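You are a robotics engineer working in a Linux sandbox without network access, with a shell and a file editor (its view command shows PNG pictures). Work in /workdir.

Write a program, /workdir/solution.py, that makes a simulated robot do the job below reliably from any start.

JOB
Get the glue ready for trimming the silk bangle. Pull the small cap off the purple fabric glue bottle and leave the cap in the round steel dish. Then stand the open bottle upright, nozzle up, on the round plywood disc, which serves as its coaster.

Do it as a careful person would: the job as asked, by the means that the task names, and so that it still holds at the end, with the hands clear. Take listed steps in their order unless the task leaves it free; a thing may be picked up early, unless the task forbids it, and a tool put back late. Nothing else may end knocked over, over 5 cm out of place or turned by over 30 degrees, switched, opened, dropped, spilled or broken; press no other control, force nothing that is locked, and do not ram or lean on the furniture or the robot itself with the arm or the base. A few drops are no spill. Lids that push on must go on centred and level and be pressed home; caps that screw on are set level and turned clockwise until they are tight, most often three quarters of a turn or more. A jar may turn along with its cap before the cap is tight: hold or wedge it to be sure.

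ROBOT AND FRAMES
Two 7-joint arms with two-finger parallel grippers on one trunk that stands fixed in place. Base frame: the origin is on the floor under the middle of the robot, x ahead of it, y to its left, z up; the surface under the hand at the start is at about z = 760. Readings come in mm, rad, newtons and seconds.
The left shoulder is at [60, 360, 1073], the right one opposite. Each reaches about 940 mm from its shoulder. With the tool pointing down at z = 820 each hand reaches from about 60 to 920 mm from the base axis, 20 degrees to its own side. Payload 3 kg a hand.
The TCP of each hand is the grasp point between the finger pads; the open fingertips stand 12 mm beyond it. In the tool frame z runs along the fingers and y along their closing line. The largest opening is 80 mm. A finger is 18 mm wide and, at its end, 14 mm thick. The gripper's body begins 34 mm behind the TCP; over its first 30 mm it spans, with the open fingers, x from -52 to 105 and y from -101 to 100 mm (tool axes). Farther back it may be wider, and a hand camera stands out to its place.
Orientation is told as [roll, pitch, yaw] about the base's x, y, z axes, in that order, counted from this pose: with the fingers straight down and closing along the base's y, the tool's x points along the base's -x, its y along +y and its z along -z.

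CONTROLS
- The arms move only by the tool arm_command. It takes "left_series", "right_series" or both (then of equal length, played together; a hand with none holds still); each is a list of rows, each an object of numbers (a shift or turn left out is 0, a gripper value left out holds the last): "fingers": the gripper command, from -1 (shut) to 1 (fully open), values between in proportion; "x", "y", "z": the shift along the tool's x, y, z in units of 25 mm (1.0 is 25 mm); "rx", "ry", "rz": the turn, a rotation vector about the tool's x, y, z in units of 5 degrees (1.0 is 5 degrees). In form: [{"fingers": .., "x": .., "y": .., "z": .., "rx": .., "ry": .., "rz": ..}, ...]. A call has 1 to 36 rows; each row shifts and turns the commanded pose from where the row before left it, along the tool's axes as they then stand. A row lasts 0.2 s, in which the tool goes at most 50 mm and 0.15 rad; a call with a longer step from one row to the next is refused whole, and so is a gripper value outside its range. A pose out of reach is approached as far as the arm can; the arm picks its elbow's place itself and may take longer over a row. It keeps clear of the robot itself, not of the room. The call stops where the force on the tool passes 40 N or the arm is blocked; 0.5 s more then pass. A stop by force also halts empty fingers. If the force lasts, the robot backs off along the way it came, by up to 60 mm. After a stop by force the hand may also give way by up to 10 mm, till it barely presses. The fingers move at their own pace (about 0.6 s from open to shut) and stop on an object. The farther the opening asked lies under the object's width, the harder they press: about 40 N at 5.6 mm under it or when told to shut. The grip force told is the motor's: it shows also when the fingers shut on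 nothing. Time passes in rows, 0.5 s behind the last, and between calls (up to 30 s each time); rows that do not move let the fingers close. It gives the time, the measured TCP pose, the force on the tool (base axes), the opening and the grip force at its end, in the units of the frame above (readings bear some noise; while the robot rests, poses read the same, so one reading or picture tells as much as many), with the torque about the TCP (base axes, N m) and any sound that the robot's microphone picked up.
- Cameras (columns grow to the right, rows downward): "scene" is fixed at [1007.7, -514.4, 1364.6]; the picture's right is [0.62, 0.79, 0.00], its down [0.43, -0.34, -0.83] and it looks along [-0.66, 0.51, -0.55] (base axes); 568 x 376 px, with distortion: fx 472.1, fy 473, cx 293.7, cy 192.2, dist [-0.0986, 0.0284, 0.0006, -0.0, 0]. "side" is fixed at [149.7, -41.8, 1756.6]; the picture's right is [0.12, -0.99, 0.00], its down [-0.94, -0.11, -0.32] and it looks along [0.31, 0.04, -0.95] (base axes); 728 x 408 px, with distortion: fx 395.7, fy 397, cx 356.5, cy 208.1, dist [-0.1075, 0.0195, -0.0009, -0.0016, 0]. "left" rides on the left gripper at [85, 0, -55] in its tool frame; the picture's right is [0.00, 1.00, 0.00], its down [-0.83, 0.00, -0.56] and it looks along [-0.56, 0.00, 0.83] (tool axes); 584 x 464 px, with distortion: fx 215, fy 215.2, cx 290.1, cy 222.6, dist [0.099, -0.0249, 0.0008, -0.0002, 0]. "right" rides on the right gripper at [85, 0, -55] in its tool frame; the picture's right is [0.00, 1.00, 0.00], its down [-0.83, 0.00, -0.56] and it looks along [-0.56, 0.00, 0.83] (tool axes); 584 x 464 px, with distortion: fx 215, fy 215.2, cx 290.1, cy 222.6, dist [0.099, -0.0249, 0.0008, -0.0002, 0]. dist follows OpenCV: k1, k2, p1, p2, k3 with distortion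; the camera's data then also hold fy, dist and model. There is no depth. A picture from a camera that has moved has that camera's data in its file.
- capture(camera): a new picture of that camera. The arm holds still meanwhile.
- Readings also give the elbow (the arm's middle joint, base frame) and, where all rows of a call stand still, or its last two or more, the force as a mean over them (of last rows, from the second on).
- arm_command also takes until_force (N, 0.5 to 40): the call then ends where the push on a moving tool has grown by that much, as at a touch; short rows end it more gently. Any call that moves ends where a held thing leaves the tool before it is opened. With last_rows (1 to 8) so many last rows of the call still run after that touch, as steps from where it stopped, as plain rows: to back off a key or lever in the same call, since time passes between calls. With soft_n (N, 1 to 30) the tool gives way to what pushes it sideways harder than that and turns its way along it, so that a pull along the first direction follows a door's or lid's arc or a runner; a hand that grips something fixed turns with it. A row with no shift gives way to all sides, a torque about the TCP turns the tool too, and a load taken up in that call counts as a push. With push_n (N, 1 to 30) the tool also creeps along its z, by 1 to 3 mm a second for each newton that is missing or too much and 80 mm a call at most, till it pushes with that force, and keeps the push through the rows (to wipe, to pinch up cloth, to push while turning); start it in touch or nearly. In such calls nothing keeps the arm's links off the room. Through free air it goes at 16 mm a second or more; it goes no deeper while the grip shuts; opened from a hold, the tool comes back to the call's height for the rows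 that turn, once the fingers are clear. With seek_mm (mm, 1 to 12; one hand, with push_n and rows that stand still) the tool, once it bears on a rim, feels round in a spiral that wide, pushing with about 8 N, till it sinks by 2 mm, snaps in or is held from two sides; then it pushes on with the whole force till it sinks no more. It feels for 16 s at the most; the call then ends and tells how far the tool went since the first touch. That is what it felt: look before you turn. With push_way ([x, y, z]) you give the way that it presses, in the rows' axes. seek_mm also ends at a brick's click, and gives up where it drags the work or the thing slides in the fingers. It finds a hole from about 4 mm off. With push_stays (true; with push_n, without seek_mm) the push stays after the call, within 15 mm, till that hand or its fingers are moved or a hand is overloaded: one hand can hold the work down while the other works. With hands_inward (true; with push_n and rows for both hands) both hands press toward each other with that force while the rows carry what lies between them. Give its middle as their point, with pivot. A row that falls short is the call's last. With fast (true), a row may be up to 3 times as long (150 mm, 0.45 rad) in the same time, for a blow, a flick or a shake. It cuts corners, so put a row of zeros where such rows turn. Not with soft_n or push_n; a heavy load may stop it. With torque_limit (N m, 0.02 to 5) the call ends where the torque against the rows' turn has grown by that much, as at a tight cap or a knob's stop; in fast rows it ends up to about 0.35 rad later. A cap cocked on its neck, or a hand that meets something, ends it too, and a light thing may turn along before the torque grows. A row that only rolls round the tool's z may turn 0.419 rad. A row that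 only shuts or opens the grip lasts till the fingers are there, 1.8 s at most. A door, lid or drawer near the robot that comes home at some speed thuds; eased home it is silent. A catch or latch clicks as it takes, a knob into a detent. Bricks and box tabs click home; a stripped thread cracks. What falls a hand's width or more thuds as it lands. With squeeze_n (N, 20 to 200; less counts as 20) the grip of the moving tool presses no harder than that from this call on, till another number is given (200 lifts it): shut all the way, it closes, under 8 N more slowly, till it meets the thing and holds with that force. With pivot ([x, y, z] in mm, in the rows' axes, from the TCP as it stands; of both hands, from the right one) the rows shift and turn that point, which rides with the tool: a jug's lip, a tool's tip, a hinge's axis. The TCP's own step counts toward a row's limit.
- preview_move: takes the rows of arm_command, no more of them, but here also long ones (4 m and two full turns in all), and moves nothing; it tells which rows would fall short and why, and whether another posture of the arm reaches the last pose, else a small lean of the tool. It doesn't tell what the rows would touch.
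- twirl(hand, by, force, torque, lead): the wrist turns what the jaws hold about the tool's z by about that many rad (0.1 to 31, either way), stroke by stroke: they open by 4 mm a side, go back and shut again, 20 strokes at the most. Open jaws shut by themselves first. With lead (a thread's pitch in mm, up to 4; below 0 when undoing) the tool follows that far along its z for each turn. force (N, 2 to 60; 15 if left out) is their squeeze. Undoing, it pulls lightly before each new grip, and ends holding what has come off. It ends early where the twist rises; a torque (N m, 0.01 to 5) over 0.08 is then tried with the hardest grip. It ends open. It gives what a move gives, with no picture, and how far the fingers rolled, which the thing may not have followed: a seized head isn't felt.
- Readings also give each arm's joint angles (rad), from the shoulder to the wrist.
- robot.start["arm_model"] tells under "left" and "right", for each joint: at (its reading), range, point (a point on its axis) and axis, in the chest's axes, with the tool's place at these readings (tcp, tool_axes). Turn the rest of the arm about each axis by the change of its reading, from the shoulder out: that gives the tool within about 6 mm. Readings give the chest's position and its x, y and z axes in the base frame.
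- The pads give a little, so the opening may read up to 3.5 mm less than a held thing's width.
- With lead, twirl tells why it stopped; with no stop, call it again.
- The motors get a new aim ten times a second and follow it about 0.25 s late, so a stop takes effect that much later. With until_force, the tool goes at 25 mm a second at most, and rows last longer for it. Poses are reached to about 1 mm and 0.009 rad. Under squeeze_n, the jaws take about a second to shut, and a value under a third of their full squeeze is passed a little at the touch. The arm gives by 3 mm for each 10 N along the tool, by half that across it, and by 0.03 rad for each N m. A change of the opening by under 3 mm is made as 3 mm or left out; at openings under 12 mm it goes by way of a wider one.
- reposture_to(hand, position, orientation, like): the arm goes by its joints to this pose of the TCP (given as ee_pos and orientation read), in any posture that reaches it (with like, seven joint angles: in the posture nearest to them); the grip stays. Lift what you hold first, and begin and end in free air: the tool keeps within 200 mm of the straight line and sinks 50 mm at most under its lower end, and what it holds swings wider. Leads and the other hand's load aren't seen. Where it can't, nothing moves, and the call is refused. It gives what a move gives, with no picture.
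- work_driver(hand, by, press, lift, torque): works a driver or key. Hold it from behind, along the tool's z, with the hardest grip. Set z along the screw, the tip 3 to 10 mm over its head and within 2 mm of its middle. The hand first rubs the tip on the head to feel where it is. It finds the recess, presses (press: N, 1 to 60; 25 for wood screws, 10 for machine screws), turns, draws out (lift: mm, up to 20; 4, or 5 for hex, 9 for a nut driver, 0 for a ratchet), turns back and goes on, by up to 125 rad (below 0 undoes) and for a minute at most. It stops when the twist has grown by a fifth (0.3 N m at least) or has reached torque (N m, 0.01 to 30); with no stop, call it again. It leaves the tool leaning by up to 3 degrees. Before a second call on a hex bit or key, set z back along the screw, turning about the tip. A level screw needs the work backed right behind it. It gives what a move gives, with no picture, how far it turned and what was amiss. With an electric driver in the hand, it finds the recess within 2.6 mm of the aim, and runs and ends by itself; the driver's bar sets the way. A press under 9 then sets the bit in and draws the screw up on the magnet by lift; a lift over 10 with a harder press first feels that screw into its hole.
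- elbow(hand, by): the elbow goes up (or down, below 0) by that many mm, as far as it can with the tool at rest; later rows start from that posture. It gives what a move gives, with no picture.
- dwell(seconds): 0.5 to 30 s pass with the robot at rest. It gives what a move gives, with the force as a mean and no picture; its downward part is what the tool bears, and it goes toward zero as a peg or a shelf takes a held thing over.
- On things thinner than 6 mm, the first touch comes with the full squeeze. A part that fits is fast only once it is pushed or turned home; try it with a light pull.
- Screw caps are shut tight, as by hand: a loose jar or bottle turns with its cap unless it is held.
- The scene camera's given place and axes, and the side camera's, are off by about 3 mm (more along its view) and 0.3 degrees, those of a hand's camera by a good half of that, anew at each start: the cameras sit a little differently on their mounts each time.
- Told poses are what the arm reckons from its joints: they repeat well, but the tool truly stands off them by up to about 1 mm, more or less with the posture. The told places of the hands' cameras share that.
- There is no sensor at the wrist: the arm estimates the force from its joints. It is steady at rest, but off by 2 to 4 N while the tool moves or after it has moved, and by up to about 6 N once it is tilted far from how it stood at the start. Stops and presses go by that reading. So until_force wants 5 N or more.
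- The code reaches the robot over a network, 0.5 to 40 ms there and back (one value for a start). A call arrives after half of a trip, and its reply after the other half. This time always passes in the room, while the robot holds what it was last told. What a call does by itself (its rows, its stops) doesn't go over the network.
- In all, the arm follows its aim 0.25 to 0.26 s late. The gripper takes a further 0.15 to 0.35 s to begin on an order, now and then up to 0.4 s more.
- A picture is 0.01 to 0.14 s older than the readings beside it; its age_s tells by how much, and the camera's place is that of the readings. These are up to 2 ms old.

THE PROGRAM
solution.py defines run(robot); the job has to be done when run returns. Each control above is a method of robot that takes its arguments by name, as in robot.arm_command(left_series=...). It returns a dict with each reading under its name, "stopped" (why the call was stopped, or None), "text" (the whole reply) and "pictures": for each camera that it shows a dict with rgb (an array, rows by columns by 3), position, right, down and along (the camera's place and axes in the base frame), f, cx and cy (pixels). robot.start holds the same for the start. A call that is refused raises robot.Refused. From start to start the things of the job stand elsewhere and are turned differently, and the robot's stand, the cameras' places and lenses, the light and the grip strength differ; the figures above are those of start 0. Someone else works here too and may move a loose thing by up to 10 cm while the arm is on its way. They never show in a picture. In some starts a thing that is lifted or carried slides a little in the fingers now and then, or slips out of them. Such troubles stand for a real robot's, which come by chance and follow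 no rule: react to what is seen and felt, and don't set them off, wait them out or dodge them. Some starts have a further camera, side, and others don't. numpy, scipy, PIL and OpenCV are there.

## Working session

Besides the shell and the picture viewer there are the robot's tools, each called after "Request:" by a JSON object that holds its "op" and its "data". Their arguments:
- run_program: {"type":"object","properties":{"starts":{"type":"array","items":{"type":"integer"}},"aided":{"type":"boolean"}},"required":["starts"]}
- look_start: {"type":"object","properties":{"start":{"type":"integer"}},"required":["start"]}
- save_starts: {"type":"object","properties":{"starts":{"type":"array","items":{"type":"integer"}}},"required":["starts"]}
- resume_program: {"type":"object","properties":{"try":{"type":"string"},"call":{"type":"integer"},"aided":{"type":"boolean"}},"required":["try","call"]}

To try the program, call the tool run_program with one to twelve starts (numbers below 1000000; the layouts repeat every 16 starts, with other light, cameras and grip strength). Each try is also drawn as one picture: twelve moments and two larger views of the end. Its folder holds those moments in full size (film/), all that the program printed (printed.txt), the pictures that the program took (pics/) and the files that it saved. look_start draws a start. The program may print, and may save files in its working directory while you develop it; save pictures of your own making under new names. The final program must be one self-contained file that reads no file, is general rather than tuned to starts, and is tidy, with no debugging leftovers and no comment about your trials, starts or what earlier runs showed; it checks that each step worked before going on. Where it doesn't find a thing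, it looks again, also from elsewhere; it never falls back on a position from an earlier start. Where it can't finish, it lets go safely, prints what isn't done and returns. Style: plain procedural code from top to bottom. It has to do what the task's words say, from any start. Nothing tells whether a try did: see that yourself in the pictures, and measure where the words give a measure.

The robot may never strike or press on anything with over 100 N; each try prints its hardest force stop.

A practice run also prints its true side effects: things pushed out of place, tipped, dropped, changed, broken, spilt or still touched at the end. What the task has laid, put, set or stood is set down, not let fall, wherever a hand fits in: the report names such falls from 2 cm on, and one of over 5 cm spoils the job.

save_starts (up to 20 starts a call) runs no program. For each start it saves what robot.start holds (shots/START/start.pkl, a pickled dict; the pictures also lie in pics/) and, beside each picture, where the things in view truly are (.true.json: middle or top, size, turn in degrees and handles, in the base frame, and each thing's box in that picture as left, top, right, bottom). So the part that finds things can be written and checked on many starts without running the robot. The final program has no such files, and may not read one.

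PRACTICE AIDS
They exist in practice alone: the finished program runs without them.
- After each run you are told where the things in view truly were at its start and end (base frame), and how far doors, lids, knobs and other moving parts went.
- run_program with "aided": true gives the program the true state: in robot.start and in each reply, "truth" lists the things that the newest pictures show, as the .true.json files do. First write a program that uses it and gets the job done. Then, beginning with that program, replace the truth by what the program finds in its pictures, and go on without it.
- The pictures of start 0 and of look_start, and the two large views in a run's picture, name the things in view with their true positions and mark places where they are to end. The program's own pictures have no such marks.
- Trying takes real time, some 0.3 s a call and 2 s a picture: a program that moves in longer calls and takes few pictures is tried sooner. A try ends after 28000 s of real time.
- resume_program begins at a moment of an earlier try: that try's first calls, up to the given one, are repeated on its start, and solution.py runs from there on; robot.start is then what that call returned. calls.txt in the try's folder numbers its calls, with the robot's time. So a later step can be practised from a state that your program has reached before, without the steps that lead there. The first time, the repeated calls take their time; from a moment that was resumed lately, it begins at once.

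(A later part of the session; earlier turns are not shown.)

Request:
{"op": "run_program", "data": {"starts": [0,1,3,4,5,6], "aided": true}}

```text
start 0: the program ran to its end; ended at 41 s after 32 calls; force stops 0; side effects: glue bottle/cap is still touched; picture: runs/003_start0/film.png
truly, at the start (base frame, mm): fabric glue bottle middle [682.0, 53.0, 779.0], turned 94.0 degrees; steel dish middle [454.0, 283.0, 776.0], turned 175.0 degrees; plywood pendant disc middle [384.0, -287.0, 761.0], turned 149.0 degrees; oval stone middle [655.0, -293.0, 765.0], turned -83.0 degrees; round stone middle [671.0, -230.0, 765.0], turned 35.0 degrees; round stone middle [677.0, -243.0, 765.0], turned -14.0 degrees; oval stone middle [670.0, -279.0, 765.0], turned -11.0 degrees; round stone middle [682.0, -259.0, 765.0], turned 57.0 degrees; glue cap middle [619.0, 49.0, 779.0], turned 94.0 degrees; white stone strip middle [690.0, -230.0, 765.0], turned 59.0 degrees; blue stone strip middle [672.0, -309.0, 765.0], turned -8.0 degrees; stone tray middle [685.0, -275.0, 767.0], turned -90.0 degrees; tweezer leg middle [673.0, -150.0, 764.0], turned to -0.0 degrees (shut 0.0, open 5.0); oval stone middle [686.0, -287.0, 765.0], turned -80.0 degrees; pearl bead chain middle [679.0, 174.0, 761.0]; tweezers middle [685.0, -144.0, 764.0], turned -2.0 degrees
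truly, at the end (base frame, mm): fabric glue bottle middle [519.0, -2.0, 833.0], turned -15.0 degrees; steel dish middle [454.0, 283.0, 776.0], turned 175.0 degrees; plywood pendant disc middle [384.0, -287.0, 761.0], turned 149.0 degrees; glue cap middle [519.0, -2.0, 896.0], turned -15.0 degrees; thread wisp middle [706.0, 7.0, 767.0]; tweezers middle [685.0, -144.0, 764.0], turned -2.0 degrees; tweezer leg middle [673.0, -150.0, 764.0], turned to -0.0 degrees (shut 0.0, open 5.0); plastic bangle middle [735.0, -4.0, 766.0], turned -90.0 degrees; pearl bead chain middle [679.0, 174.0, 761.0]; gold ball chain middle [723.0, 151.0, 761.0]; round stone middle [671.0, -230.0, 765.0], turned 35.0 degrees; silk thread spool middle [803.0, 30.0, 774.0], turned 166.0 degrees; silk strand middle [636.0, 501.0, 761.0]; white stone strip middle [690.0, -230.0, 765.0], turned 59.0 degrees; round stone middle [677.0, -243.0, 765.0], turned -14.0 degrees; peacock silk bangle middle [751.0, 192.0, 766.0], turned -90.0 degrees
truly, parts that move: tweezer leg turns from 0 (shut) to 5 (open) degrees: -0 at the start, -0 to -0 on the way, -0 at the end
384.0, -287.0, 761.0], 0, 149.0), ('ue cap', [520.0, -2.0, 952.0], 1, -16.0)]
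t: 30.7
left_ee_pos: [519.7, -2.1, 952.6]
left_orientation: [0.005, 1.136, 1.576]
left_wrist_force: [0.3, 0.2, 1.0]
left_moment: [0.17, 0.07, 0.23]
left_grip_width: 40.0
left_finger_force: 0.1
left_joint angles: [0.347, 0.244, 0.124, 2.262, 1.651, 0.927, 0.71]
left_elbow: [202.9, 296.9, 1359.9]
right_ee_pos: [519.2, 0.0, 895.3]
right_orientation: [0.005, 1.365, -1.567]
right_wrist_force: [-3.0, 0.9, 0.6]
right_moment: [0.03, -0.32, -0.22]
right_grip_width: 13.3
right_finger_force: 0.0
right_joint angles: [-0.504, 0.724, 0.956, 2.224, 1.538, 0.738, 0.398]
right_elbow: [307.0, -420.0, 1278.1]
left joints allow a turn about the tool's z of: [4.363, -1.222]
chest position: [-0.0, -0.1, 1073.1]
chest axes: [[1.0, 0.0001, 0.0], [-0.0001, 1.0, 0.0001], [0.0, -0.0001, 1.0]]
stopped in row 7 (right hand): the held thing left the tool; the commanded pose is now the measured one
move err 0.7 0.003 left t 30.7 [519.7, -2.1, 952.6] F [0.3, 0.2, 1.0] w 40.0 0.1 q [0.35 0.24 0.12 2.26 1.65 0.93 0.71] stopped in row 7 (right hand): the held thing left the tool; the commanded pose is now the measured one []
grip left t 32.3 [519.7, -2.0, 952.6] F [0.1, 0.4, 1.0] w 0.0 30.6 q [0.35 0.24 0.12 2.26 1.65 0.93 0.71] None []
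move err 0.7 0.003 left t 34.6 [519.9, -1.8, 987.7] F [0.0, -0.4, 0.4] w 0.0 30.8 q [0.35 0.17 0.12 2.27 1.61 0.93 0.79] None []
move err 0.7 0.003 left t 36.0 [519.9, 97.7, 1032.8] F [0.2, -0.8, -1.1] w 0.0 30.9 q [ 0.22 -0.01  0.02  2.38  1.42  1.1   0.86] None []
   truth off left [('bottle', [519.0, -2.0, 833.0], 0, -15.0), ('l dish', [454.0, 283.0, 776.0], 0, 175.0), ('t disc', [384.0, -287.0, 761.0], 0, 149.0), ('ue cap', [519.0, -2.0, 896.0], 0, -15.0)]
   truth off right [('bottle', [519.0, -2.0, 833.0], 0, -15.0), ('l dish', [454.0, 283.0, 776.0], 0, 175.0), ('t disc', [384.0, -287.0, 761.0], 0, 149.0), ('ue cap', [519.0, -2.0, 896.0], 0, -15.0)]
move err 1.1 0.005 left t 40.4 [484.8, 282.6, 920.6] F [1.3, -0.3, 0.8] w 0.0 30.5 q [ 0.17 -0.09  0.01  2.62  0.    0.61  0.18] None []
   truth dish left [('bottle', [519.0, -2.0, 833.0], 0, -15.0), ('l dish', [454.0, 283.0, 776.0], 0, 175.0), ('t disc', [384.0, -287.0, 761.0], 0, 149.0), ('ue cap', [519.0, -2.0, 896.0], 0, -15.0)]
   truth lost scene [('bottle', [519.0, -2.0, 833.0], 0, -15.0), ('l dish', [454.0, 283.0, 776.0], 0, 175.0), ('t disc', [384.0, -287.0, 761.0], 0, 149.0), ('ue cap', [519.0, -2.0, 896.0], 0, -15.0)]

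start 1: the program ran to its end; ended at 64 s after 57 calls; force stops 1, the hardest at 40 N; side effects: none; picture: runs/003_start1/film.png
truly, at the start (base frame, mm): fabric glue bottle middle [682.0, 53.0, 779.0], turned 94.0 degrees; steel dish middle [428.0, -33.0, 776.0], turned 27.0 degrees; plywood pendant disc middle [633.0, 124.0, 761.0], turned -91.0 degrees; pearl bead chain middle [679.0, 174.0, 761.0]; tweezer leg middle [673.0, -150.0, 764.0], turned to -0.0 degrees (shut 0.0, open 5.0); tweezers middle [685.0, -144.0, 764.0], turned -2.0 degrees; silk strand middle [636.0, 501.0, 761.0]; round stone middle [671.0, -230.0, 765.0], turned 35.0 degrees; round stone middle [677.0, -243.0, 765.0], turned -14.0 degrees; silk strand middle [700.0, 479.0, 761.0]; round stone middle [682.0, -259.0, 765.0], turned 57.0 degrees; oval stone middle [655.0, -293.0, 765.0], turned -83.0 degrees; oval stone middle [670.0, -279.0, 765.0], turned -11.0 degrees; oval stone middle [706.0, -230.0, 765.0], turned -57.0 degrees; glue cap middle [619.0, 49.0, 779.0], turned 94.0 degrees; peacock silk bangle middle [751.0, 192.0, 766.0], turned -90.0 degrees
truly, at the end (base frame, mm): fabric glue bottle middle [633.0, 130.0, 836.0], turned -15.0 degrees; steel dish middle [428.0, -33.0, 776.0], turned 27.0 degrees; plywood pendant disc middle [633.0, 124.0, 761.0], turned -91.0 degrees; thread wisp middle [706.0, 7.0, 767.0]; plastic bangle middle [735.0, -4.0, 766.0], turned -90.0 degrees; silk thread spool middle [803.0, 30.0, 774.0], turned 166.0 degrees; tweezers middle [685.0, -144.0, 764.0], turned -2.0 degrees; gold ball chain middle [723.0, 151.0, 761.0]; pearl bead chain middle [679.0, 174.0, 761.0]; tweezer leg middle [673.0, -150.0, 764.0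], turned to -0.0 degrees (shut 0.0, open 5.0); silver thread end middle [792.0, 103.0, 760.0]; silk thread spool middle [840.0, 51.0, 774.0], turned 165.0 degrees; teal thread end middle [837.0, 13.0, 761.0]; glue cap middle [426.0, -34.0, 772.0], turned -85.0 degrees; silk strand middle [700.0, 479.0, 761.0]; silk strand middle [636.0, 501.0, 761.0]
truly, parts that move: tweezer leg turns from 0 (shut) to 5 (open) degrees: -0 at the start, -0 to -0 on the way, -0 at the end
]
right_ee_pos: [634.7, 123.6, 844.8]
right_orientation: [0.01, 1.365, -1.557]
right_wrist_force: [-1.0, -1.2, -2.0]
right_moment: [0.51, 0.24, 0.25]
right_grip_width: 37.7
right_finger_force: 40.7
right_joint angles: [0.094, 0.991, 0.552, 1.574, 1.522, 0.796, 0.614]
right_elbow: [356.9, -287.8, 1187.0]
right joints allow a turn about the tool's z of: [1.396, -4.189]
chest position: [0.0, -0.1, 1072.9]
chest axes: [[1.0, 0.0, 0.0], [0.0, 1.0, 0.0], [0.0, 0.0, 1.0]]
stops so far: 1, the hardest at 40 N
stopped in row 11 (right hand): the force on the tool changed by as much as was asked; the commanded pose now lies on the row's line, as far along as the tool got
move err 5.4 0.006 right t 59.7 [634.7, 123.6, 844.8] F [-1.0, -1.2, -2.0] w 37.7 40.7 q [0.09 0.99 0.55 1.57 1.52 0.8  0.61] stopped in row 11 (right hand): the force on the tool changed by as much as was asked; the commanded pose now lies on the row's line, as far along as the tool got []
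   truth down left [('bottle', [633.0, 124.0, 837.0], 4, -15.0), ('l dish', [428.0, -33.0, 776.0], 0, 27.0), ('t disc', [633.0, 124.0, 761.0], 0, -91.0)]
   truth down right [('bottle', [633.0, 124.0, 837.0], 4, -15.0), ('l dish', [428.0, -33.0, 776.0], 0, 27.0), ('t disc', [633.0, 124.0, 761.0], 0, -91.0)]
grip right t 61.4 [634.7, 123.6, 844.8] F [-0.8, -1.2, -1.9] w 67.7 0.0 q [0.09 0.99 0.55 1.57 1.52 0.8  0.61] None []
move err 0.8 0.002 right t 62.7 [634.7, 64.5, 857.7] F [-0.1, -1.5, -3.0] w 67.7 0.1 q [-0.02  0.89  0.54  1.71  1.5   0.87  0.6 ] None []
move err 1.0 0.002 right t 63.9 [634.6, 16.5, 916.6] F [0.4, -0.5, -3.3] w 67.7 0.0 q [-0.12  0.71  0.55  1.85  1.48  0.94  0.66] None []
   truth end left [('bottle', [633.0, 130.0, 836.0], 0, -15.0), ('l dish', [428.0, -33.0, 776.0], 0, 27.0), ('t disc', [633.0, 124.0, 761.0], 0, -91.0)]
   truth end right [('bottle', [633.0, 130.0, 836.0], 0, -15.0), ('l dish', [428.0, -33.0, 776.0], 0, 27.0), ('t disc', [633.0, 124.0, 761.0], 0, -91.0), ('ue cap', [426.0, -34.0, 772.0], 94, -85.0)]
{'stopped': None, 'text': 'right hand would fall short: row 1 (row 1: joint 7 at its end (1 is at the shoulder); short by 0.0 mm and 3.822 rad; another posture of the arm reaches the last pose)', 'right hand would fall short': 'row 1 (row 1: joint 7 at its end (1 is at the shoulder); short by 0.0 mm and 3.822 rad; another posture of the arm reaches the last pose)', 'pictures': {}}
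{'stopped': None, 'text': 'every row is in reach', 'every row is in reach': '', 'pictures': {}}

start 3: the program ran to its end; ended at 61 s after 57 calls; force stops 0; side effects: none; picture: runs/003_start3/film.png
truly, at the start (base frame, mm): fabric glue bottle middle [682.0, 3.0, 779.0], turned 94.0 degrees; steel dish middle [436.0, 274.0, 776.0], turned 133.0 degrees; plywood pendant disc middle [561.0, -193.0, 761.0], turned 27.0 degrees; pearl bead chain middle [679.0, 124.0, 761.0]; glue cap middle [619.0, -1.0, 779.0], turned 94.0 degrees; round stone middle [671.0, -280.0, 765.0], turned 35.0 degrees; round stone middle [677.0, -293.0, 765.0], turned -14.0 degrees; white stone strip middle [690.0, -280.0, 765.0], turned 59.0 degrees; oval stone middle [655.0, -343.0, 765.0], turned -83.0 degrees; round stone middle [682.0, -309.0, 765.0], turned 57.0 degrees; oval stone middle [670.0, -329.0, 765.0], turned -11.0 degrees; tweezer leg middle [673.0, -200.0, 764.0], turned to -0.0 degrees (shut 0.0, open 5.0); tweezers middle [685.0, -194.0, 764.0], turned -2.0 degrees; oval stone middle [706.0, -280.0, 765.0], turned -57.0 degrees; stone tray middle [685.0, -325.0, 767.0], turned -90.0 degrees; oval stone middle [704.0, -300.0, 765.0], turned 33.0 degrees
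truly, at the end (base frame, mm): fabric glue bottle middle [562.0, -189.0, 836.0], turned -15.0 degrees; steel dish middle [436.0, 275.0, 776.0], turned 133.0 degrees; plywood pendant disc middle [561.0, -193.0, 761.0], turned 27.0 degrees; round stone middle [671.0, -280.0, 765.0], turned 35.0 degrees; round stone middle [677.0, -293.0, 765.0], turned -14.0 degrees; round stone middle [682.0, -309.0, 765.0], turned 57.0 degrees; stone tray middle [685.0, -325.0, 767.0], turned -90.0 degrees; tweezer leg middle [673.0, -200.0, 764.0], turned to -0.0 degrees (shut 0.0, open 5.0); tweezers middle [685.0, -194.0, 764.0], turned -2.0 degrees; pearl bead chain middle [679.0, 124.0, 761.0]; gold ball chain middle [723.0, 101.0, 761.0]; plastic bangle middle [735.0, -54.0, 766.0], turned -90.0 degrees; cotton swab middle [790.0, -425.0, 762.0], turned -10.0 degrees; peacock silk bangle middle [751.0, 142.0, 766.0], turned -90.0 degrees; cotton swab middle [790.0, -445.0, 762.0], turned 4.0 degrees; silk thread spool middle [803.0, -20.0, 774.0], turned 166.0 degrees
truly, parts that move: tweezer leg turns from 0 (shut) to 5 (open) degrees: -0 at the start, -0 to -0 on the way, -0 at the end
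t_wrist_force: [-2.0, -1.9, -3.0]
right_moment: [0.24, 0.05, -0.21]
right_grip_width: 38.2
right_finger_force: 22.0
right_joint angles: [-0.728, 0.763, 0.719, 2.18, 1.133, 1.007, 0.49]
right_elbow: [293.1, -493.9, 1258.2]
right joints allow a turn about the tool's z of: [1.571, -5.061]
chest position: [-0.1, 0.1, 1073.0]
chest axes: [[1.0, 0.0, 0.0], [0.0, 1.0, 0.0], [0.0, 0.0, 1.0]]
stopped in row 10 (right hand): the force on the tool changed by as much as was asked; the commanded pose now lies on the row's line, as far along as the tool got
move err 5.0 0.003 right t 56.4 [561.3, -191.0, 841.6] F [-2.0, -1.9, -3.0] w 38.2 22.0 q [-0.73  0.76  0.72  2.18  1.13  1.01  0.49] stopped in row 10 (right hand): the force on the tool changed by as much as was asked; the commanded pose now lies on the row's line, as far along as the tool got []
   truth down left [('bottle', [562.0, -193.0, 837.0], 3, -15.0), ('l dish', [436.0, 275.0, 776.0], 0, 133.0), ('t disc', [561.0, -193.0, 761.0], 0, 27.0), ('ue cap', [433.0, 273.0, 772.0], 94, -88.0)]
   truth down right [('bottle', [562.0, -193.0, 837.0], 3, -15.0), ('l dish', [436.0, 275.0, 776.0], 0, 133.0), ('t disc', [561.0, -193.0, 761.0], 0, 27.0), ('ue cap', [433.0, 273.0, 772.0], 94, -88.0)]
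grip right t 58.0 [561.3, -191.0, 841.6] F [-2.0, -2.0, -3.0] w 68.1 0.0 q [-0.73  0.76  0.72  2.18  1.13  1.01  0.49] None []
move err 0.8 0.002 right t 59.5 [560.7, -250.0, 853.8] F [1.0, -1.9, -1.2] w 68.1 0.2 q [-0.8   0.71  0.67  2.18  1.05  1.12  0.52] None []
move err 0.5 0.003 right t 60.7 [561.7, -298.3, 913.9] F [-1.0, -1.7, -4.0] w 68.1 0.1 q [-0.9   0.55  0.67  2.19  1.02  1.27  0.61] None []
   truth end left [('bottle', [562.0, -189.0, 836.0], 0, -15.0), ('l dish', [436.0, 275.0, 776.0], 0, 133.0), ('t disc', [561.0, -193.0, 761.0], 0, 27.0), ('ue cap', [433.0, 273.0, 772.0], 94, -88.0)]
   truth end right [('bottle', [562.0, -189.0, 836.0], 0, -15.0), ('l dish', [436.0, 275.0, 776.0], 0, 133.0), ('t disc', [561.0, -193.0, 761.0], 0, 27.0)]
{'stopped': None, 'text': 'right hand would fall short: row 1 (row 1: joint 7 at its end (1 is at the shoulder); short by 0.0 mm and 3.613 rad; another posture of the arm reaches the last pose)', 'right hand would fall short': 'row 1 (row 1: joint 7 at its end (1 is at the shoulder); short by 0.0 mm and 3.613 rad; another posture of the arm reaches the last pose)', 'pictures': {}}
{'stopped': None, 'text': 'every row is in reach', 'every row is in reach': '', 'pictures': {}}

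start 4: the program ran to its end; ended at 58 s after 57 calls; force stops 1, the hardest at 40 N; side effects: none; picture: runs/003_start4/film.png
truly, at the start (base frame, mm): fabric glue bottle middle [732.0, 3.0, 779.0], turned 94.0 degrees; steel dish middle [460.0, 261.0, 776.0], turned 83.0 degrees; plywood pendant disc middle [553.0, -135.0, 761.0], turned -33.0 degrees; tweezer leg middle [723.0, -200.0, 764.0], turned to -0.0 degrees (shut 0.0, open 5.0); tweezers middle [735.0, -194.0, 764.0], turned -2.0 degrees; round stone middle [721.0, -280.0, 765.0], turned 35.0 degrees; pearl bead chain middle [729.0, 124.0, 761.0]; round stone middle [727.0, -293.0, 765.0], turned -14.0 degrees; oval stone middle [705.0, -343.0, 765.0], turned -83.0 degrees; glue cap middle [669.0, -1.0, 779.0], turned 94.0 degrees; oval stone middle [720.0, -329.0, 765.0], turned -11.0 degrees; round stone middle [732.0, -309.0, 765.0], turned 57.0 degrees; stone tray middle [735.0, -325.0, 767.0], turned -90.0 degrees; oval stone middle [756.0, -280.0, 765.0], turned -57.0 degrees; oval stone middle [736.0, -337.0, 765.0], turned -80.0 degrees; oval stone middle [754.0, -300.0, 765.0], turned 33.0 degrees
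truly, at the end (base frame, mm): fabric glue bottle middle [554.0, -134.0, 836.0], turned -15.0 degrees; steel dish middle [460.0, 261.0, 776.0], turned 83.0 degrees; plywood pendant disc middle [553.0, -135.0, 761.0], turned -33.0 degrees; round stone middle [721.0, -280.0, 765.0], turned 35.0 degrees; tweezer leg middle [723.0, -200.0, 764.0], turned to -0.0 degrees (shut 0.0, open 5.0); tweezers middle [735.0, -194.0, 764.0], turned -2.0 degrees; round stone middle [727.0, -293.0, 765.0], turned -14.0 degrees; oval stone middle [705.0, -343.0, 765.0], turned -83.0 degrees; oval stone middle [720.0, -329.0, 765.0], turned -11.0 degrees; round stone middle [732.0, -309.0, 765.0], turned 57.0 degrees; stone tray middle [735.0, -325.0, 767.0], turned -90.0 degrees; oval stone middle [756.0, -280.0, 765.0], turned -57.0 degrees; oval stone middle [736.0, -337.0, 765.0], turned -80.0 degrees; oval stone middle [754.0, -300.0, 765.0], turned 33.0 degrees; round stone middle [747.0, -328.0, 765.0], turned 70.0 degrees; glue cap middle [458.0, 261.0, 772.0], turned -87.0 degrees
truly, parts that move: tweezer leg turns from 0 (shut) to 5 (open) degrees: -0 at the start, -0 to -0 on the way, -0 at the end
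 37.9
right_finger_force: 39.4
right_joint angles: [-0.565, 0.733, 0.681, 2.19, 1.297, 0.979, 0.429]
right_elbow: [307.0, -454.8, 1264.8]
right joints allow a turn about the tool's z of: [1.571, -5.061]
chest position: [-0.1, 0.0, 1073.1]
chest axes: [[1.0, 0.0, 0.0], [0.0, 1.0, 0.0], [0.0, 0.0, 1.0]]
stops so far: 1, the hardest at 40 N
stopped in row 10 (right hand): the force on the tool changed by as much as was asked; the commanded pose now lies on the row's line, as far along as the tool got
move err 5.0 0.003 right t 53.4 [552.2, -133.3, 840.1] F [-0.6, -1.4, -1.4] w 37.9 39.4 q [-0.56  0.73  0.68  2.19  1.3   0.98  0.43] stopped in row 10 (right hand): the force on the tool changed by as much as was asked; the commanded pose now lies on the row's line, as far along as the tool got []
   truth down left [('bottle', [553.0, -135.0, 836.0], 1, -15.0), ('l dish', [460.0, 261.0, 776.0], 0, 83.0), ('t disc', [553.0, -135.0, 761.0], 0, -33.0), ('ue cap', [458.0, 261.0, 772.0], 94, -87.0)]
   truth down right [('bottle', [553.0, -135.0, 836.0], 1, -15.0), ('l dish', [460.0, 261.0, 776.0], 0, 83.0), ('t disc', [553.0, -135.0, 761.0], 0, -33.0), ('ue cap', [458.0, 261.0, 772.0], 94, -87.0)]
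grip right t 55.0 [552.1, -133.3, 840.1] F [-0.8, -1.4, -1.5] w 67.8 0.1 q [-0.56  0.73  0.68  2.19  1.3   0.98  0.43] None []
move err 1.3 0.000 right t 56.5 [552.0, -193.2, 852.5] F [-0.7, -2.2, -1.8] w 67.8 0.1 q [-0.65  0.66  0.63  2.22  1.21  1.08  0.46] None []
move err 0.8 0.001 right t 57.6 [551.6, -240.8, 913.5] F [-1.0, -1.5, -1.4] w 67.8 0.1 q [-0.75  0.48  0.63  2.26  1.17  1.23  0.56] None []
   truth end left [('bottle', [554.0, -134.0, 836.0], 0, -15.0), ('l dish', [460.0, 261.0, 776.0], 0, 83.0), ('t disc', [553.0, -135.0, 761.0], 0, -33.0), ('ue cap', [458.0, 261.0, 772.0], 94, -87.0)]
   truth end right [('bottle', [554.0, -134.0, 836.0], 0, -15.0), ('l dish', [460.0, 261.0, 776.0], 0, 83.0), ('t disc', [553.0, -135.0, 761.0], 0, -33.0), ('ue cap', [458.0, 261.0, 772.0], 94, -87.0)]
{'stopped': None, 'text': 'right hand would fall short: row 1 (row 1: joint 7 at its end (1 is at the shoulder); short by 0.0 mm and 3.665 rad; another posture of the arm reaches the last pose)', 'right hand would fall short': 'row 1 (row 1: joint 7 at its end (1 is at the shoulder); short by 0.0 mm and 3.665 rad; another posture of the arm reaches the last pose)', 'pictures': {}}
{'stopped': None, 'text': 'every row is in reach', 'every row is in reach': '', 'pictures': {}}

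start 5: the program ran to its end; ended at 60 s after 57 calls; force stops 0; side effects: none; picture: runs/003_start5/film.png
truly, at the start (base frame, mm): fabric glue bottle middle [632.0, 53.0, 779.0], turned 94.0 degrees; steel dish middle [363.0, 293.0, 776.0], turned -10.0 degrees; plywood pendant disc middle [478.0, -63.0, 761.0], turned 120.0 degrees; peacock silk bangle middle [701.0, 192.0, 766.0], turned -90.0 degrees; pearl bead chain middle [629.0, 174.0, 761.0]; gold ball chain middle [673.0, 151.0, 761.0]; glue cap middle [569.0, 49.0, 779.0], turned 94.0 degrees; oval stone middle [606.0, -293.0, 765.0], turned -83.0 degrees; round stone middle [621.0, -230.0, 765.0], turned 35.0 degrees; silk strand middle [650.0, 479.0, 761.0]; oval stone middle [620.0, -279.0, 765.0], turned -11.0 degrees; round stone middle [627.0, -243.0, 765.0], turned -14.0 degrees; round stone middle [633.0, -259.0, 765.0], turned 57.0 degrees; oval stone middle [636.0, -287.0, 765.0], turned -80.0 degrees; stone tray middle [635.0, -275.0, 767.0], turned -90.0 degrees; round stone middle [647.0, -278.0, 765.0], turned 70.0 degrees
truly, at the end (base frame, mm): fabric glue bottle middle [479.0, -64.0, 836.0], turned -15.0 degrees; steel dish middle [363.0, 294.0, 776.0], turned -10.0 degrees; plywood pendant disc middle [478.0, -63.0, 761.0], turned 120.0 degrees; tweezer leg middle [623.0, -149.0, 764.0], turned to -0.0 degrees (shut 0.0, open 5.0); tweezers middle [635.0, -144.0, 764.0], turned -2.0 degrees; stone tray middle [635.0, -275.0, 767.0], turned -90.0 degrees; glue cap middle [362.0, 292.0, 772.0], turned -85.0 degrees; pearl bead chain middle [629.0, 174.0, 761.0]; gold ball chain middle [673.0, 151.0, 761.0]; plastic bangle middle [686.0, -4.0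, 766.0], turned -90.0 degrees; peacock silk bangle middle [701.0, 192.0, 766.0], turned -90.0 degrees; cotton swab middle [740.0, -375.0, 762.0], turned -10.0 degrees; silk thread spool middle [753.0, 30.0, 774.0], turned 166.0 degrees; cotton swab middle [740.0, -395.0, 762.0], turned 4.0 degrees; silk thread spool middle [790.0, 51.0, 774.0], turned 165.0 degrees; lid middle [880.0, -235.0, 844.0], turned -90.0 degrees
truly, parts that move: tweezer leg turns from 0 (shut) to 5 (open) degrees: -0 at the start, -0 to -0 on the way, -0 at the end
moment: [-0.43, -0.14, -0.22]
right_grip_width: 38.0
right_finger_force: 34.8
right_joint angles: [-0.674, 0.82, 0.949, 2.358, 1.438, 0.724, 0.269]
right_elbow: [307.9, -472.0, 1253.0]
right joints allow a turn about the tool's z of: [1.745, -5.236]
chest position: [-0.0, -0.2, 1073.0]
chest axes: [[1.0, 0.0, 0.0], [0.0, 1.0, 0.0], [0.0, 0.0, 1.0]]
stopped in row 10 (right hand): the force on the tool changed by as much as was asked; the commanded pose now lies on the row's line, as far along as the tool got
move err 4.8 0.004 right t 55.2 [478.3, -63.2, 840.4] F [-1.4, 1.3, 0.0] w 38.0 34.8 q [-0.67  0.82  0.95  2.36  1.44  0.72  0.27] stopped in row 10 (right hand): the force on the tool changed by as much as was asked; the commanded pose now lies on the row's line, as far along as the tool got []
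   truth down left [('bottle', [479.0, -64.0, 836.0], 0, -15.0), ('l dish', [363.0, 294.0, 776.0], 0, -10.0), ('t disc', [478.0, -63.0, 761.0], 0, 120.0), ('ue cap', [362.0, 292.0, 772.0], 94, -85.0)]
   truth down right [('bottle', [479.0, -64.0, 836.0], 0, -15.0), ('l dish', [363.0, 294.0, 776.0], 0, -10.0), ('t disc', [478.0, -63.0, 761.0], 0, 120.0), ('ue cap', [362.0, 292.0, 772.0], 94, -85.0)]
grip right t 57.0 [478.3, -63.2, 840.4] F [-1.6, 1.6, -0.5] w 67.9 0.0 q [-0.67  0.82  0.95  2.36  1.44  0.72  0.27] None []
move err 0.2 0.002 right t 58.4 [478.6, -121.9, 853.1] F [-0.9, 2.8, -1.1] w 67.9 0.1 q [-0.8   0.71  0.92  2.43  1.34  0.84  0.33] None []
move err 1.5 0.003 right t 59.5 [477.4, -170.7, 912.6] F [-0.7, 3.9, -2.3] w 67.9 0.1 q [-0.99  0.46  1.01  2.51  1.29  1.03  0.46] None []
   truth end left [('bottle', [479.0, -64.0, 836.0], 0, -15.0), ('l dish', [363.0, 294.0, 776.0], 0, -10.0), ('t disc', [478.0, -63.0, 761.0], 0, 120.0), ('ue cap', [362.0, 292.0, 772.0], 94, -85.0)]
   truth end right [('bottle', [479.0, -64.0, 836.0], 0, -15.0), ('l dish', [363.0, 294.0, 776.0], 0, -10.0), ('t disc', [478.0, -63.0, 761.0], 0, 120.0), ('ue cap', [362.0, 292.0, 772.0], 94, -85.0)]
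{'stopped': None, 'text': 'right hand would fall short: row 1 (row 1: joint 7 at its end (1 is at the shoulder); short by 0.0 mm and 3.578 rad; another posture of the arm reaches the last pose)', 'right hand would fall short': 'row 1 (row 1: joint 7 at its end (1 is at the shoulder); short by 0.0 mm and 3.578 rad; another posture of the arm reaches the last pose)', 'pictures': {}}
{'stopped': None, 'text': 'every row is in reach', 'every row is in reach': '', 'pictures': {}}

start 6: the program ran to its end; ended at 59 s after 57 calls; force stops 1, the hardest at 49 N; side effects: none; picture: runs/003_start6/film.png
truly, at the start (base frame, mm): fabric glue bottle middle [732.0, 53.0, 779.0], turned 94.0 degrees; steel dish middle [543.0, 149.0, 776.0], turned -139.0 degrees; plywood pendant disc middle [575.0, -291.0, 761.0], turned -131.0 degrees; glue cap middle [669.0, 49.0, 779.0], turned 94.0 degrees; pearl bead chain middle [729.0, 174.0, 761.0]; gold ball chain middle [773.0, 151.0, 761.0]; oval stone middle [706.0, -293.0, 765.0], turned -83.0 degrees; oval stone middle [720.0, -279.0, 765.0], turned -11.0 degrees; round stone middle [721.0, -230.0, 765.0], turned 35.0 degrees; round stone middle [727.0, -243.0, 765.0], turned -14.0 degrees; blue stone strip middle [722.0, -309.0, 765.0], turned -8.0 degrees; peacock silk bangle middle [801.0, 192.0, 766.0], turned -90.0 degrees; round stone middle [733.0, -259.0, 765.0], turned 57.0 degrees; stone tray middle [735.0, -275.0, 767.0], turned -90.0 degrees; oval stone middle [736.0, -287.0, 765.0], turned -80.0 degrees; white stone strip middle [740.0, -230.0, 765.0], turned 59.0 degrees
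truly, at the end (base frame, mm): fabric glue bottle middle [575.0, -290.0, 836.0], turned -15.0 degrees; steel dish middle [543.0, 149.0, 776.0], turned -139.0 degrees; plywood pendant disc middle [575.0, -291.0, 761.0], turned -131.0 degrees; oval stone middle [706.0, -293.0, 765.0], turned -83.0 degrees; blue stone strip middle [722.0, -309.0, 765.0], turned -8.0 degrees; oval stone middle [720.0, -279.0, 765.0], turned -11.0 degrees; oval stone middle [736.0, -287.0, 765.0], turned -80.0 degrees; stone tray middle [735.0, -275.0, 767.0], turned -90.0 degrees; pearl chain offcut middle [758.0, -303.0, 765.0], turned -70.0 degrees; round stone middle [747.0, -278.0, 765.0], turned 70.0 degrees; glue cap middle [541.0, 148.0, 772.0], turned -87.0 degrees; round stone middle [733.0, -259.0, 765.0], turned 57.0 degrees; tweezers middle [735.0, -144.0, 764.0], turned -2.0 degrees; round stone middle [727.0, -243.0, 765.0], turned -14.0 degrees; tweezer leg middle [723.0, -149.0, 764.0], turned to -0.0 degrees (shut 0.0, open 5.0); round stone middle [721.0, -230.0, 765.0], turned 35.0 degrees
truly, parts that move: tweezer leg turns from 0 (shut) to 5 (open) degrees: -0 at the start, -0 to -0 on the way, -0 at the end
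st_force: [-0.6, -2.9, -1.5]
right_moment: [0.24, -0.2, 0.02]
right_grip_width: 38.0
right_finger_force: 34.2
right_joint angles: [-0.796, 0.754, 0.586, 2.089, 0.988, 1.187, 0.543]
right_elbow: [279.2, -519.0, 1255.9]
right joints allow a turn about the tool's z of: [1.571, -5.061]
chest position: [-0.1, 0.1, 1072.9]
chest axes: [[1.0, 0.0, 0.0], [0.0, 1.0, 0.0], [0.0, 0.0, 1.0]]
stops so far: 1, the hardest at 49 N
stopped in row 10 (right hand): the force on the tool changed by as much as was asked; the commanded pose now lies on the row's line, as far along as the tool got
move err 4.9 0.004 right t 55.1 [574.7, -291.1, 839.8] F [-0.6, -2.9, -1.5] w 38.0 34.2 q [-0.8   0.75  0.59  2.09  0.99  1.19  0.54] stopped in row 10 (right hand): the force on the tool changed by as much as was asked; the commanded pose now lies on the row's line, as far along as the tool got []
   truth down left [('bottle', [575.0, -291.0, 836.0], 0, -15.0), ('l dish', [543.0, 149.0, 776.0], 0, -139.0), ('t disc', [575.0, -291.0, 761.0], 0, -131.0)]
   truth down right [('bottle', [575.0, -291.0, 836.0], 0, -15.0), ('l dish', [543.0, 149.0, 776.0], 0, -139.0), ('t disc', [575.0, -291.0, 761.0], 0, -131.0)]
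grip right t 56.6 [574.7, -291.1, 839.7] F [-0.6, -2.9, -1.5] w 68.0 0.0 q [-0.8   0.75  0.59  2.09  0.99  1.19  0.54] None []
move err 0.8 0.000 right t 58.1 [573.9, -349.6, 852.0] F [-0.7, -1.9, -0.5] w 68.0 0.0 q [-0.85  0.73  0.53  2.04  0.92  1.3   0.57] None []
move err 1.6 0.003 right t 59.3 [575.4, -400.1, 912.7] F [-0.1, -1.8, -0.9] w 68.0 0.0 q [-0.92  0.62  0.52  2.01  0.89  1.44  0.65] None []
   truth end left [('bottle', [575.0, -290.0, 836.0], 0, -15.0), ('l dish', [543.0, 149.0, 776.0], 0, -139.0), ('t disc', [575.0, -291.0, 761.0], 0, -131.0), ('ue cap', [541.0, 148.0, 772.0], 94, -87.0)]
   truth end right [('bottle', [575.0, -290.0, 836.0], 0, -15.0), ('l dish', [543.0, 149.0, 776.0], 0, -139.0), ('t disc', [575.0, -291.0, 761.0], 0, -131.0), ('ue cap', [541.0, 148.0, 772.0], 94, -87.0)]
{'stopped': None, 'text': 'right hand would fall short: row 1 (row 1: joint 7 at its end (1 is at the shoulder); short by 0.0 mm and 3.578 rad; another posture of the arm reaches the last pose)', 'right hand would fall short': 'row 1 (row 1: joint 7 at its end (1 is at the shoulder); short by 0.0 mm and 3.578 rad; another posture of the arm reaches the last pose)', 'pictures': {}}
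{'stopped': None, 'text': 'every row is in reach', 'every row is in reach': '', 'pictures': {}}
```

```bash
cd /workdir/runs; for s in 1 4 6; do echo == $s; grep -A3 -B2 "^move err.*stopped" 003_start$s/printed.txt | grep -E "^(move|grip|stopped)" | cut -c1-330 | head -6; done; python3 - <<'EOF'
import pickle,numpy as np
from scipy.spatial.transform import Rotation as Ro
np.set_printoptions(precision=1,suppress=True)
for s in (0,1,3,4,5,6):
    print('==',s)
    for tag,c,r,rd in pickle.load(open(f'003_start{s}/log.pkl','rb')):
        if c!='right' or tag in('survey','pre150','pre70','end'): continue
        T={t['name']:t for t in r['truth']}
        P=np.array(rd['right_ee_pos']);R=Ro.from_euler('xyz',rd['right_orientation']).as_matrix()@np.diag([-1,1,-1.])
        b=T.get('fabric glue bottle');cp=T.get('glue cap')
        print('  ',tag,rd['t'],b and R.T@(b['centre']-P),b and b['tilt'],cp and R.T@(cp['centre']-P),rd['right_grip_width'],rd['right_finger_force'],end=';')
    print()
EOF
```

```text
== 1
stopped in row 6 (left hand): the force on the tool passed its limit at 40 N (the readings are from after the stop); the commanded pose is now the measured one
move err 2.0 0.006 left t 44.5 [428.6, -33.2, 779.9] F [-0.8, 0.1, 0.1] w 11.8 40.8 q [ 0.68  0.51  0.12  2.24 -0.14  0.4   0.92] stopped in row 6 (left hand): the force on the tool passed its limit at 40 N (the readings are from after the stop); the commanded pose is now the measured one []
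grip left t 46.1 [428.6, -33.1, 779.8] F [-0.6, -0.2, 0.2] w 23.7 0.1 q [ 0.68  0.51  0.12  2.24 -0.14  0.4   0.92] None []
move err 0.7 0.004 left t 47.5 [428.3, -33.0, 829.4] F [-1.2, -0.1, -0.4] w 23.7 0.0 q [ 0.66  0.39  0.15  2.26 -0.11  0.5   0.9 ] None []
stopped in row 11 (right hand): the force on the tool changed by as much as was asked; the commanded pose now lies on the row's line, as far along as the tool got
move err 5.4 0.006 right t 59.7 [634.7, 123.6, 844.8] F [-1.0, -1.2, -2.0] w 37.7 40.7 q [0.09 0.99 0.55 1.57 1.52 0.8  0.61] stopped in row 11 (right hand): the force on the tool changed by as much as was asked; the commanded pose now lies on the row's line, as far along as the tool got []
== 4
stopped in row 10 (right hand): the force on the tool changed by as much as was asked; the commanded pose now lies on the row's line, as far along as the tool got
move err 5.0 0.003 right t 53.4 [552.2, -133.3, 840.1] F [-0.6, -1.4, -1.4] w 37.9 39.4 q [-0.56  0.73  0.68  2.19  1.3   0.98  0.43] stopped in row 10 (right hand): the force on the tool changed by as much as was asked; the commanded pose now lies on the row's line, as far along as the tool got []
grip right t 55.0 [552.1, -133.3, 840.1] F [-0.8, -1.4, -1.5] w 67.8 0.1 q [-0.56  0.73  0.68  2.19  1.3   0.98  0.43] None []
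== 6
stopped in row 8 (right hand): the force on the tool passed its limit at 49 N (the readings are from after the stop) (hand on the other arm); the commanded pose is now the measured one
move err 34.8 0.056 left t 49.0 [565.4, -40.1, 947.7] F [0.8, -0.2, 2.5] w 79.5 0.0 q [ 0.59  0.43  0.08  1.81 -0.03  0.92  0.13] stopped in row 8 (right hand): the force on the tool passed its limit at 49 N (the readings are from after the stop) (hand on the other arm); the commanded pose is now the measured one []
move err 1.6 0.009 right t 50.9 [574.5, -291.0, 896.5] F [0.1, -1.7, -2.9] w 38.0 33.6 q [-0.83  0.6   0.62  2.14  1.03  1.25  0.59] None []
stopped in row 10 (right hand): the force on the tool changed by as much as was asked; the commanded pose now lies on the row's line, as far along as the tool got
move err 4.9 0.004 right t 55.1 [574.7, -291.1, 839.8] F [-0.6, -2.9, -1.5] w 38.0 34.2 q [-0.8   0.75  0.59  2.09  0.99  1.19  0.54] stopped in row 10 (right hand): the force on the tool changed by as much as was asked; the commanded pose now lies on the row's line, as far along as the tool got []
grip right t 56.6 [574.7, -291.1, 839.7] F [-0.6, -2.9, -1.5] w 68.0 0.0 q [-0.8   0.75  0.59  2.09  0.99  1.19  0.54] None []
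== 0
   gripped 14.8 [-5.1  0.1  0.1] 90 [ 56.6   0.6 -13. ] 38.1 40.2;   lifted 17.2 [-5.1  0.6 -0.3] 90 [ 55.7   0.9 -13.2] 38.1 39.9;   up 22.2 [-5.4 -0.7 -0.8] 1 [ 56.3   0.3 -13.7] 38.1 40.0;   cap120 26.6 [-5.3 -0.2 -0.8] 1 [ 55.4   0.8 -13.5] 38.1 40.0;   cap60 27.8 [-5.3 -0.2 -0.8] 1 [ 55.4   0.9 -13.5] 38.1 39.9;   off 36.0 [-61.3  -0.3  10.8] 0 [ 0.4 -0.3 -2.1] 11.5 40.4;
== 1
   gripped 14.2 [-4.9  0.7  1.4] 90 [ 56.9   1.2 -11.5] 37.7 41.2;   lifted 16.6 [-4.8  0.5  1.5] 88 [ 56.5   1.  -13.6] 37.7 40.7;   up 21.6 [-6.6 -0.5  1.8] 4 [ 53.    0.4 -16.2] 37.7 41.1;   cap120 26.0 [-6.5 -0.5  1.5] 4 [ 53.2   0.4 -15.5] 37.7 40.6;   cap60 27.2 [-6.5 -0.5  1.5] 4 [ 53.2   0.4 -15.5] 37.7 40.5;   off 35.5 [-6.4 -0.6  1.7] 4 [153.4  -0.2  64.3] 37.7 40.7;   over 55.4 [-8.1 -1.4  2.7] 4 [-153.7 -206.  -129. ] 37.7 41.4;   near 56.9 [-8.2 -0.8  2.5] 4 None 37.7 41.1;   down 59.7 [-7.5 -1.7  2. ] 4 None 37.7 40.7;
== 3
   gripped 14.0 [-5.9 -0.8 -0.4] 90 [ 55.8  -0.3 -13.7] 38.2 22.0;   lifted 16.1 [-6.2 -0.5 -0.6] 90 [ 55.6  -0.5 -13.4] 38.2 21.7;   up 21.1 [-5.2  0.9 -1. ] 0 [ 55.5   1.  -13.6] 38.2 21.9;   cap120 25.4 [-5.   0.7 -1. ] 0 [ 55.7   0.8 -13.8] 38.2 22.4;   cap60 26.6 [-5.1  0.9 -0.9] 0 [ 55.4   1.  -14.6] 38.2 21.9;   off 35.0 [-4.9  0.6 -0.8] 0 [156.5   0.7  66.4] 38.2 21.9;   over 52.2 [-5.   0.2 -1. ] 2 [ -18.1 -126.3  477.2] 38.2 22.2;   near 53.8 [-5.9  0.  -0.9] 2 [  18.3 -127.1  471.2] 38.2 21.8;   down 56.4 [-4.9  0.7 -1. ] 3 [  27.1 -127.5  468.6] 38.2 22.0;
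== 4
   gripped 12.7 [-4.7 -0.7  1.1] 90 [ 56.1  -1.7 -12. ] 37.9 40.2;   lifted 14.9 [-4.9 -1.5  1.2] 90 [ 56.8  -1.8 -12.7] 37.9 40.1;   up 19.8 [-3.8  0.7 -0.7] 1 [ 56.7   0.  -13.9] 37.9 40.1;   cap120 24.1 [-3.9  1.5 -0.5] 1 [ 56.8   0.4 -13.4] 37.9 39.8;   cap60 25.6 [-3.8  1.4 -0.2] 1 [ 56.8   0.3 -13.1] 37.9 40.1;   off 33.8 [-3.8  1.3 -0.4] 1 [156.9  -0.   67.6] 37.9 40.0;   over 49.3 [-4.2  1.5 -0.1] 1 [-38.1 -93.6 413.1] 37.9 39.7;   near 50.8 [-4.3  0.6 -0.1] 1 [  0.7 -94.4 403.7] 37.9 39.6;   down 53.4 [-4.4  0.8 -0.8] 1 [ 16.1 -94.2 399.8] 37.9 39.4;
== 5
   gripped 13.9 [-5.   0.7  0.2] 90 [ 56.8   0.  -13.1] 38.0 33.8;   lifted 16.2 [-4.7  0.2  0.3] 90 [ 55.9   0.4 -13.7] 38.0 34.1;   up 21.2 [-4.3  0.2 -0.2] 0 [ 57.3  -0.3 -13.1] 38.0 34.6;   cap120 25.5 [-4.8  0.7 -0.4] 0 [ 56.9   0.3 -13.4] 38.0 33.9;   cap60 26.7 [-4.7  0.6 -0.4] 0 [ 57.    0.2 -13.4] 38.0 33.4;   off 35.2 [-4.1  0.3  0.4] 0 [157.3   0.6  68.9] 38.0 34.3;   over 51.2 [-4.7  0.1 -0.2] 0 [ -47.8 -115.3  372.5] 38.0 33.9;   near 52.6 [-4.7  0.4  0.3] 0 [  -6.8 -117.6  363.4] 38.0 33.5;   down 55.2 [-4.5  0.7  0.1] 0 [   8.  -115.6  361.9] 38.0 34.8;
== 6
   gripped 13.6 [-5.   0.6  1. ] 90 [ 55.8  -0.2 -12.3] 38.0 33.9;   lifted 15.7 [-4.7  0.2  0.5] 89 [ 56.   -0.5 -13.1] 38.0 34.6;   up 20.6 [-3.6  0.6  1.4] 1 [ 57.9  -0.3 -12.4] 38.0 34.3;   cap120 24.9 [-3.7  0.7  0.3] 1 [ 57.9  -0.2 -12.6] 38.0 34.2;   cap60 25.9 [-3.6  0.7  1.3] 1 [ 57.8  -0.1 -12.6] 38.0 34.1;   off 34.0 [-3.3  0.4  1.4] 1 [157.7  -0.3  67.9] 38.0 33.9;   over 50.9 [-3.4  0.5  0.7] 1 None 38.0 33.6;   near 52.5 [-3.8  0.6  0.7] 0 None 38.0 34.3;   down 55.1 [-3.7  0.3  0.9] 0 None 38.0 34.2;
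```

```bash
cd /workdir/runs; grep -E "^(move|grip|stops)" 003_start4/printed.txt | cut -c1-170 | sed -n 14,26p; grep -n -i "force\|stop" 003_start4/calls.txt | head; ls 003_start4/film; P=003_start4/pics; ls $P/*.png | xargs -n1 basename | tr '\n' ' '
```

```text
grip left t 30.2 [521.3, -0.8, 953.5] F [1.1, 1.4, -0.7] w 11.6 39.4 q [0.33 0.24 0.14 2.26 1.64 0.92 0.71] None []
move err 0.6 0.003 left t 32.5 [521.2, -0.8, 987.5] F [0.9, -0.2, -0.9] w 11.6 40.4 q [0.33 0.17 0.14 2.27 1.6  0.92 0.8 ] None [('heard', 'pop')]
move err 0.4 0.005 left t 33.8 [520.7, 98.7, 1034.3] F [0.3, -1.8, -1.4] w 11.6 40.1 q [ 0.21 -0.01  0.04  2.38  1.41  1.1   0.87] None []
move err 0.5 0.007 left t 38.2 [489.9, 260.6, 919.7] F [1.2, 0.0, -1.1] w 11.6 40.0 q [ 0.19 -0.06  0.04  2.58  0.01  0.61  0.21] None []
move err 0.4 0.007 left t 39.5 [460.2, 261.1, 834.7] F [0.3, -0.7, -0.8] w 11.6 40.2 q [ 0.2   0.12  0.04  2.69 -0.02  0.34  0.27] None []
move err 1.4 0.009 left t 42.4 [460.1, 261.1, 779.4] F [-0.2, 1.4, 1.7] w 11.6 39.7 q [ 0.21  0.31  0.02  2.66 -0.05  0.17  0.28] None []
grip left t 43.4 [460.1, 261.2, 779.2] F [0.2, 1.7, -0.9] w 23.5 0.0 q [ 0.21  0.31  0.02  2.66 -0.05  0.17  0.28] stopped in row 1 (left hand): the force on the tool pas
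move err 0.5 0.008 left t 44.7 [459.8, 260.9, 830.4] F [0.1, -0.8, -2.3] w 23.5 0.0 q [ 0.19  0.13  0.05  2.69 -0.02  0.31  0.26] None []
move err 1.0 0.010 left t 45.8 [490.9, 261.2, 900.3] F [-1.1, 1.9, -2.1] w 80.1 0.1 q [ 0.18 -0.    0.05  2.58  0.    0.57  0.22] None []
move err 1.4 0.009 left t 47.8 [531.9, 84.5, 959.2] F [1.5, 1.4, -0.6] w 80.1 0.0 q [ 0.32  0.14  0.21  2.2  -0.05  0.8  -0.05] None []
move err 0.5 0.002 right t 49.3 [552.5, -135.0, 895.1] F [-0.5, -1.7, -2.8] w 37.9 39.7 q [-0.62  0.58  0.74  2.25  1.32  1.03  0.51] None []
move err 0.9 0.002 right t 50.8 [552.4, -134.0, 855.2] F [-1.0, -1.8, -1.9] w 37.9 39.6 q [-0.58  0.69  0.7   2.21  1.3   0.99  0.45] None []
stops so far: 1, the hardest at 40 N
00_0s.png
01_7s.png
02_13s.png
03_20s.png
04_26s.png
05_32s.png
06_32s.png
07_38s.png
08_43s.png
09_49s.png
10_55s.png
11_58s.png
000_left.png 000_right.png 000_scene.png 000_side.png 003_left.png 004_right.png 008_right.png 010_right.png 015_right.png 017_right.png 020_right.png 022_left.png 023_right.png 026_left.png 027_right.png 033_left.png 034_right.png 037_left.png 039_left.png 041_left.png 046_left.png 048_left.png 051_left.png 052_right.png 054_left.png 055_right.png 057_left.png 058_right.png 063_left.png 064_right.png 
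```

```bash
cd /workdir; cat > dev/tags.py <<'EOF'
import pickle,sys
from PIL import Image, ImageDraw
def show(items,out,cols,w):
    ims=[]
    for name,rgb in items:
        i=Image.fromarray(rgb); i=i.resize((w,int(i.size[1]*w/i.size[0])),Image.LANCZOS); ImageDraw.Draw(i).text((3,3),name,fill=(255,255,0)); ims.append(i)
    h=max(i.size[1] for i in ims)
    M=Image.new('RGB',(w*cols,h*((len(ims)+cols-1)//cols)))
    for k,im in enumerate(ims): M.paste(im,((k%cols)*w,(k//cols)*h))
    M.save(out)
if __name__=='__main__':
    it=[]
    for d in sys.argv[2:]:
        for tag,c,r,rd in pickle.load(open(f'runs/{d}/log.pkl','rb')):
            if f'{tag}_{c}' in sys.argv[1].split(','): it.append((f'{d} {tag} {c}',r['pictures'][c]['rgb']))
    show(it,'/tmp/a.png',4,400)
EOF
python3 dev/tags.py survey_left,survey_right,dish_left,dishlow_left,dishin_left,dropped_left,disc_left,near_left,near_right,down_right,end_left,end_right 003_start4
```

```text
(no output)
```

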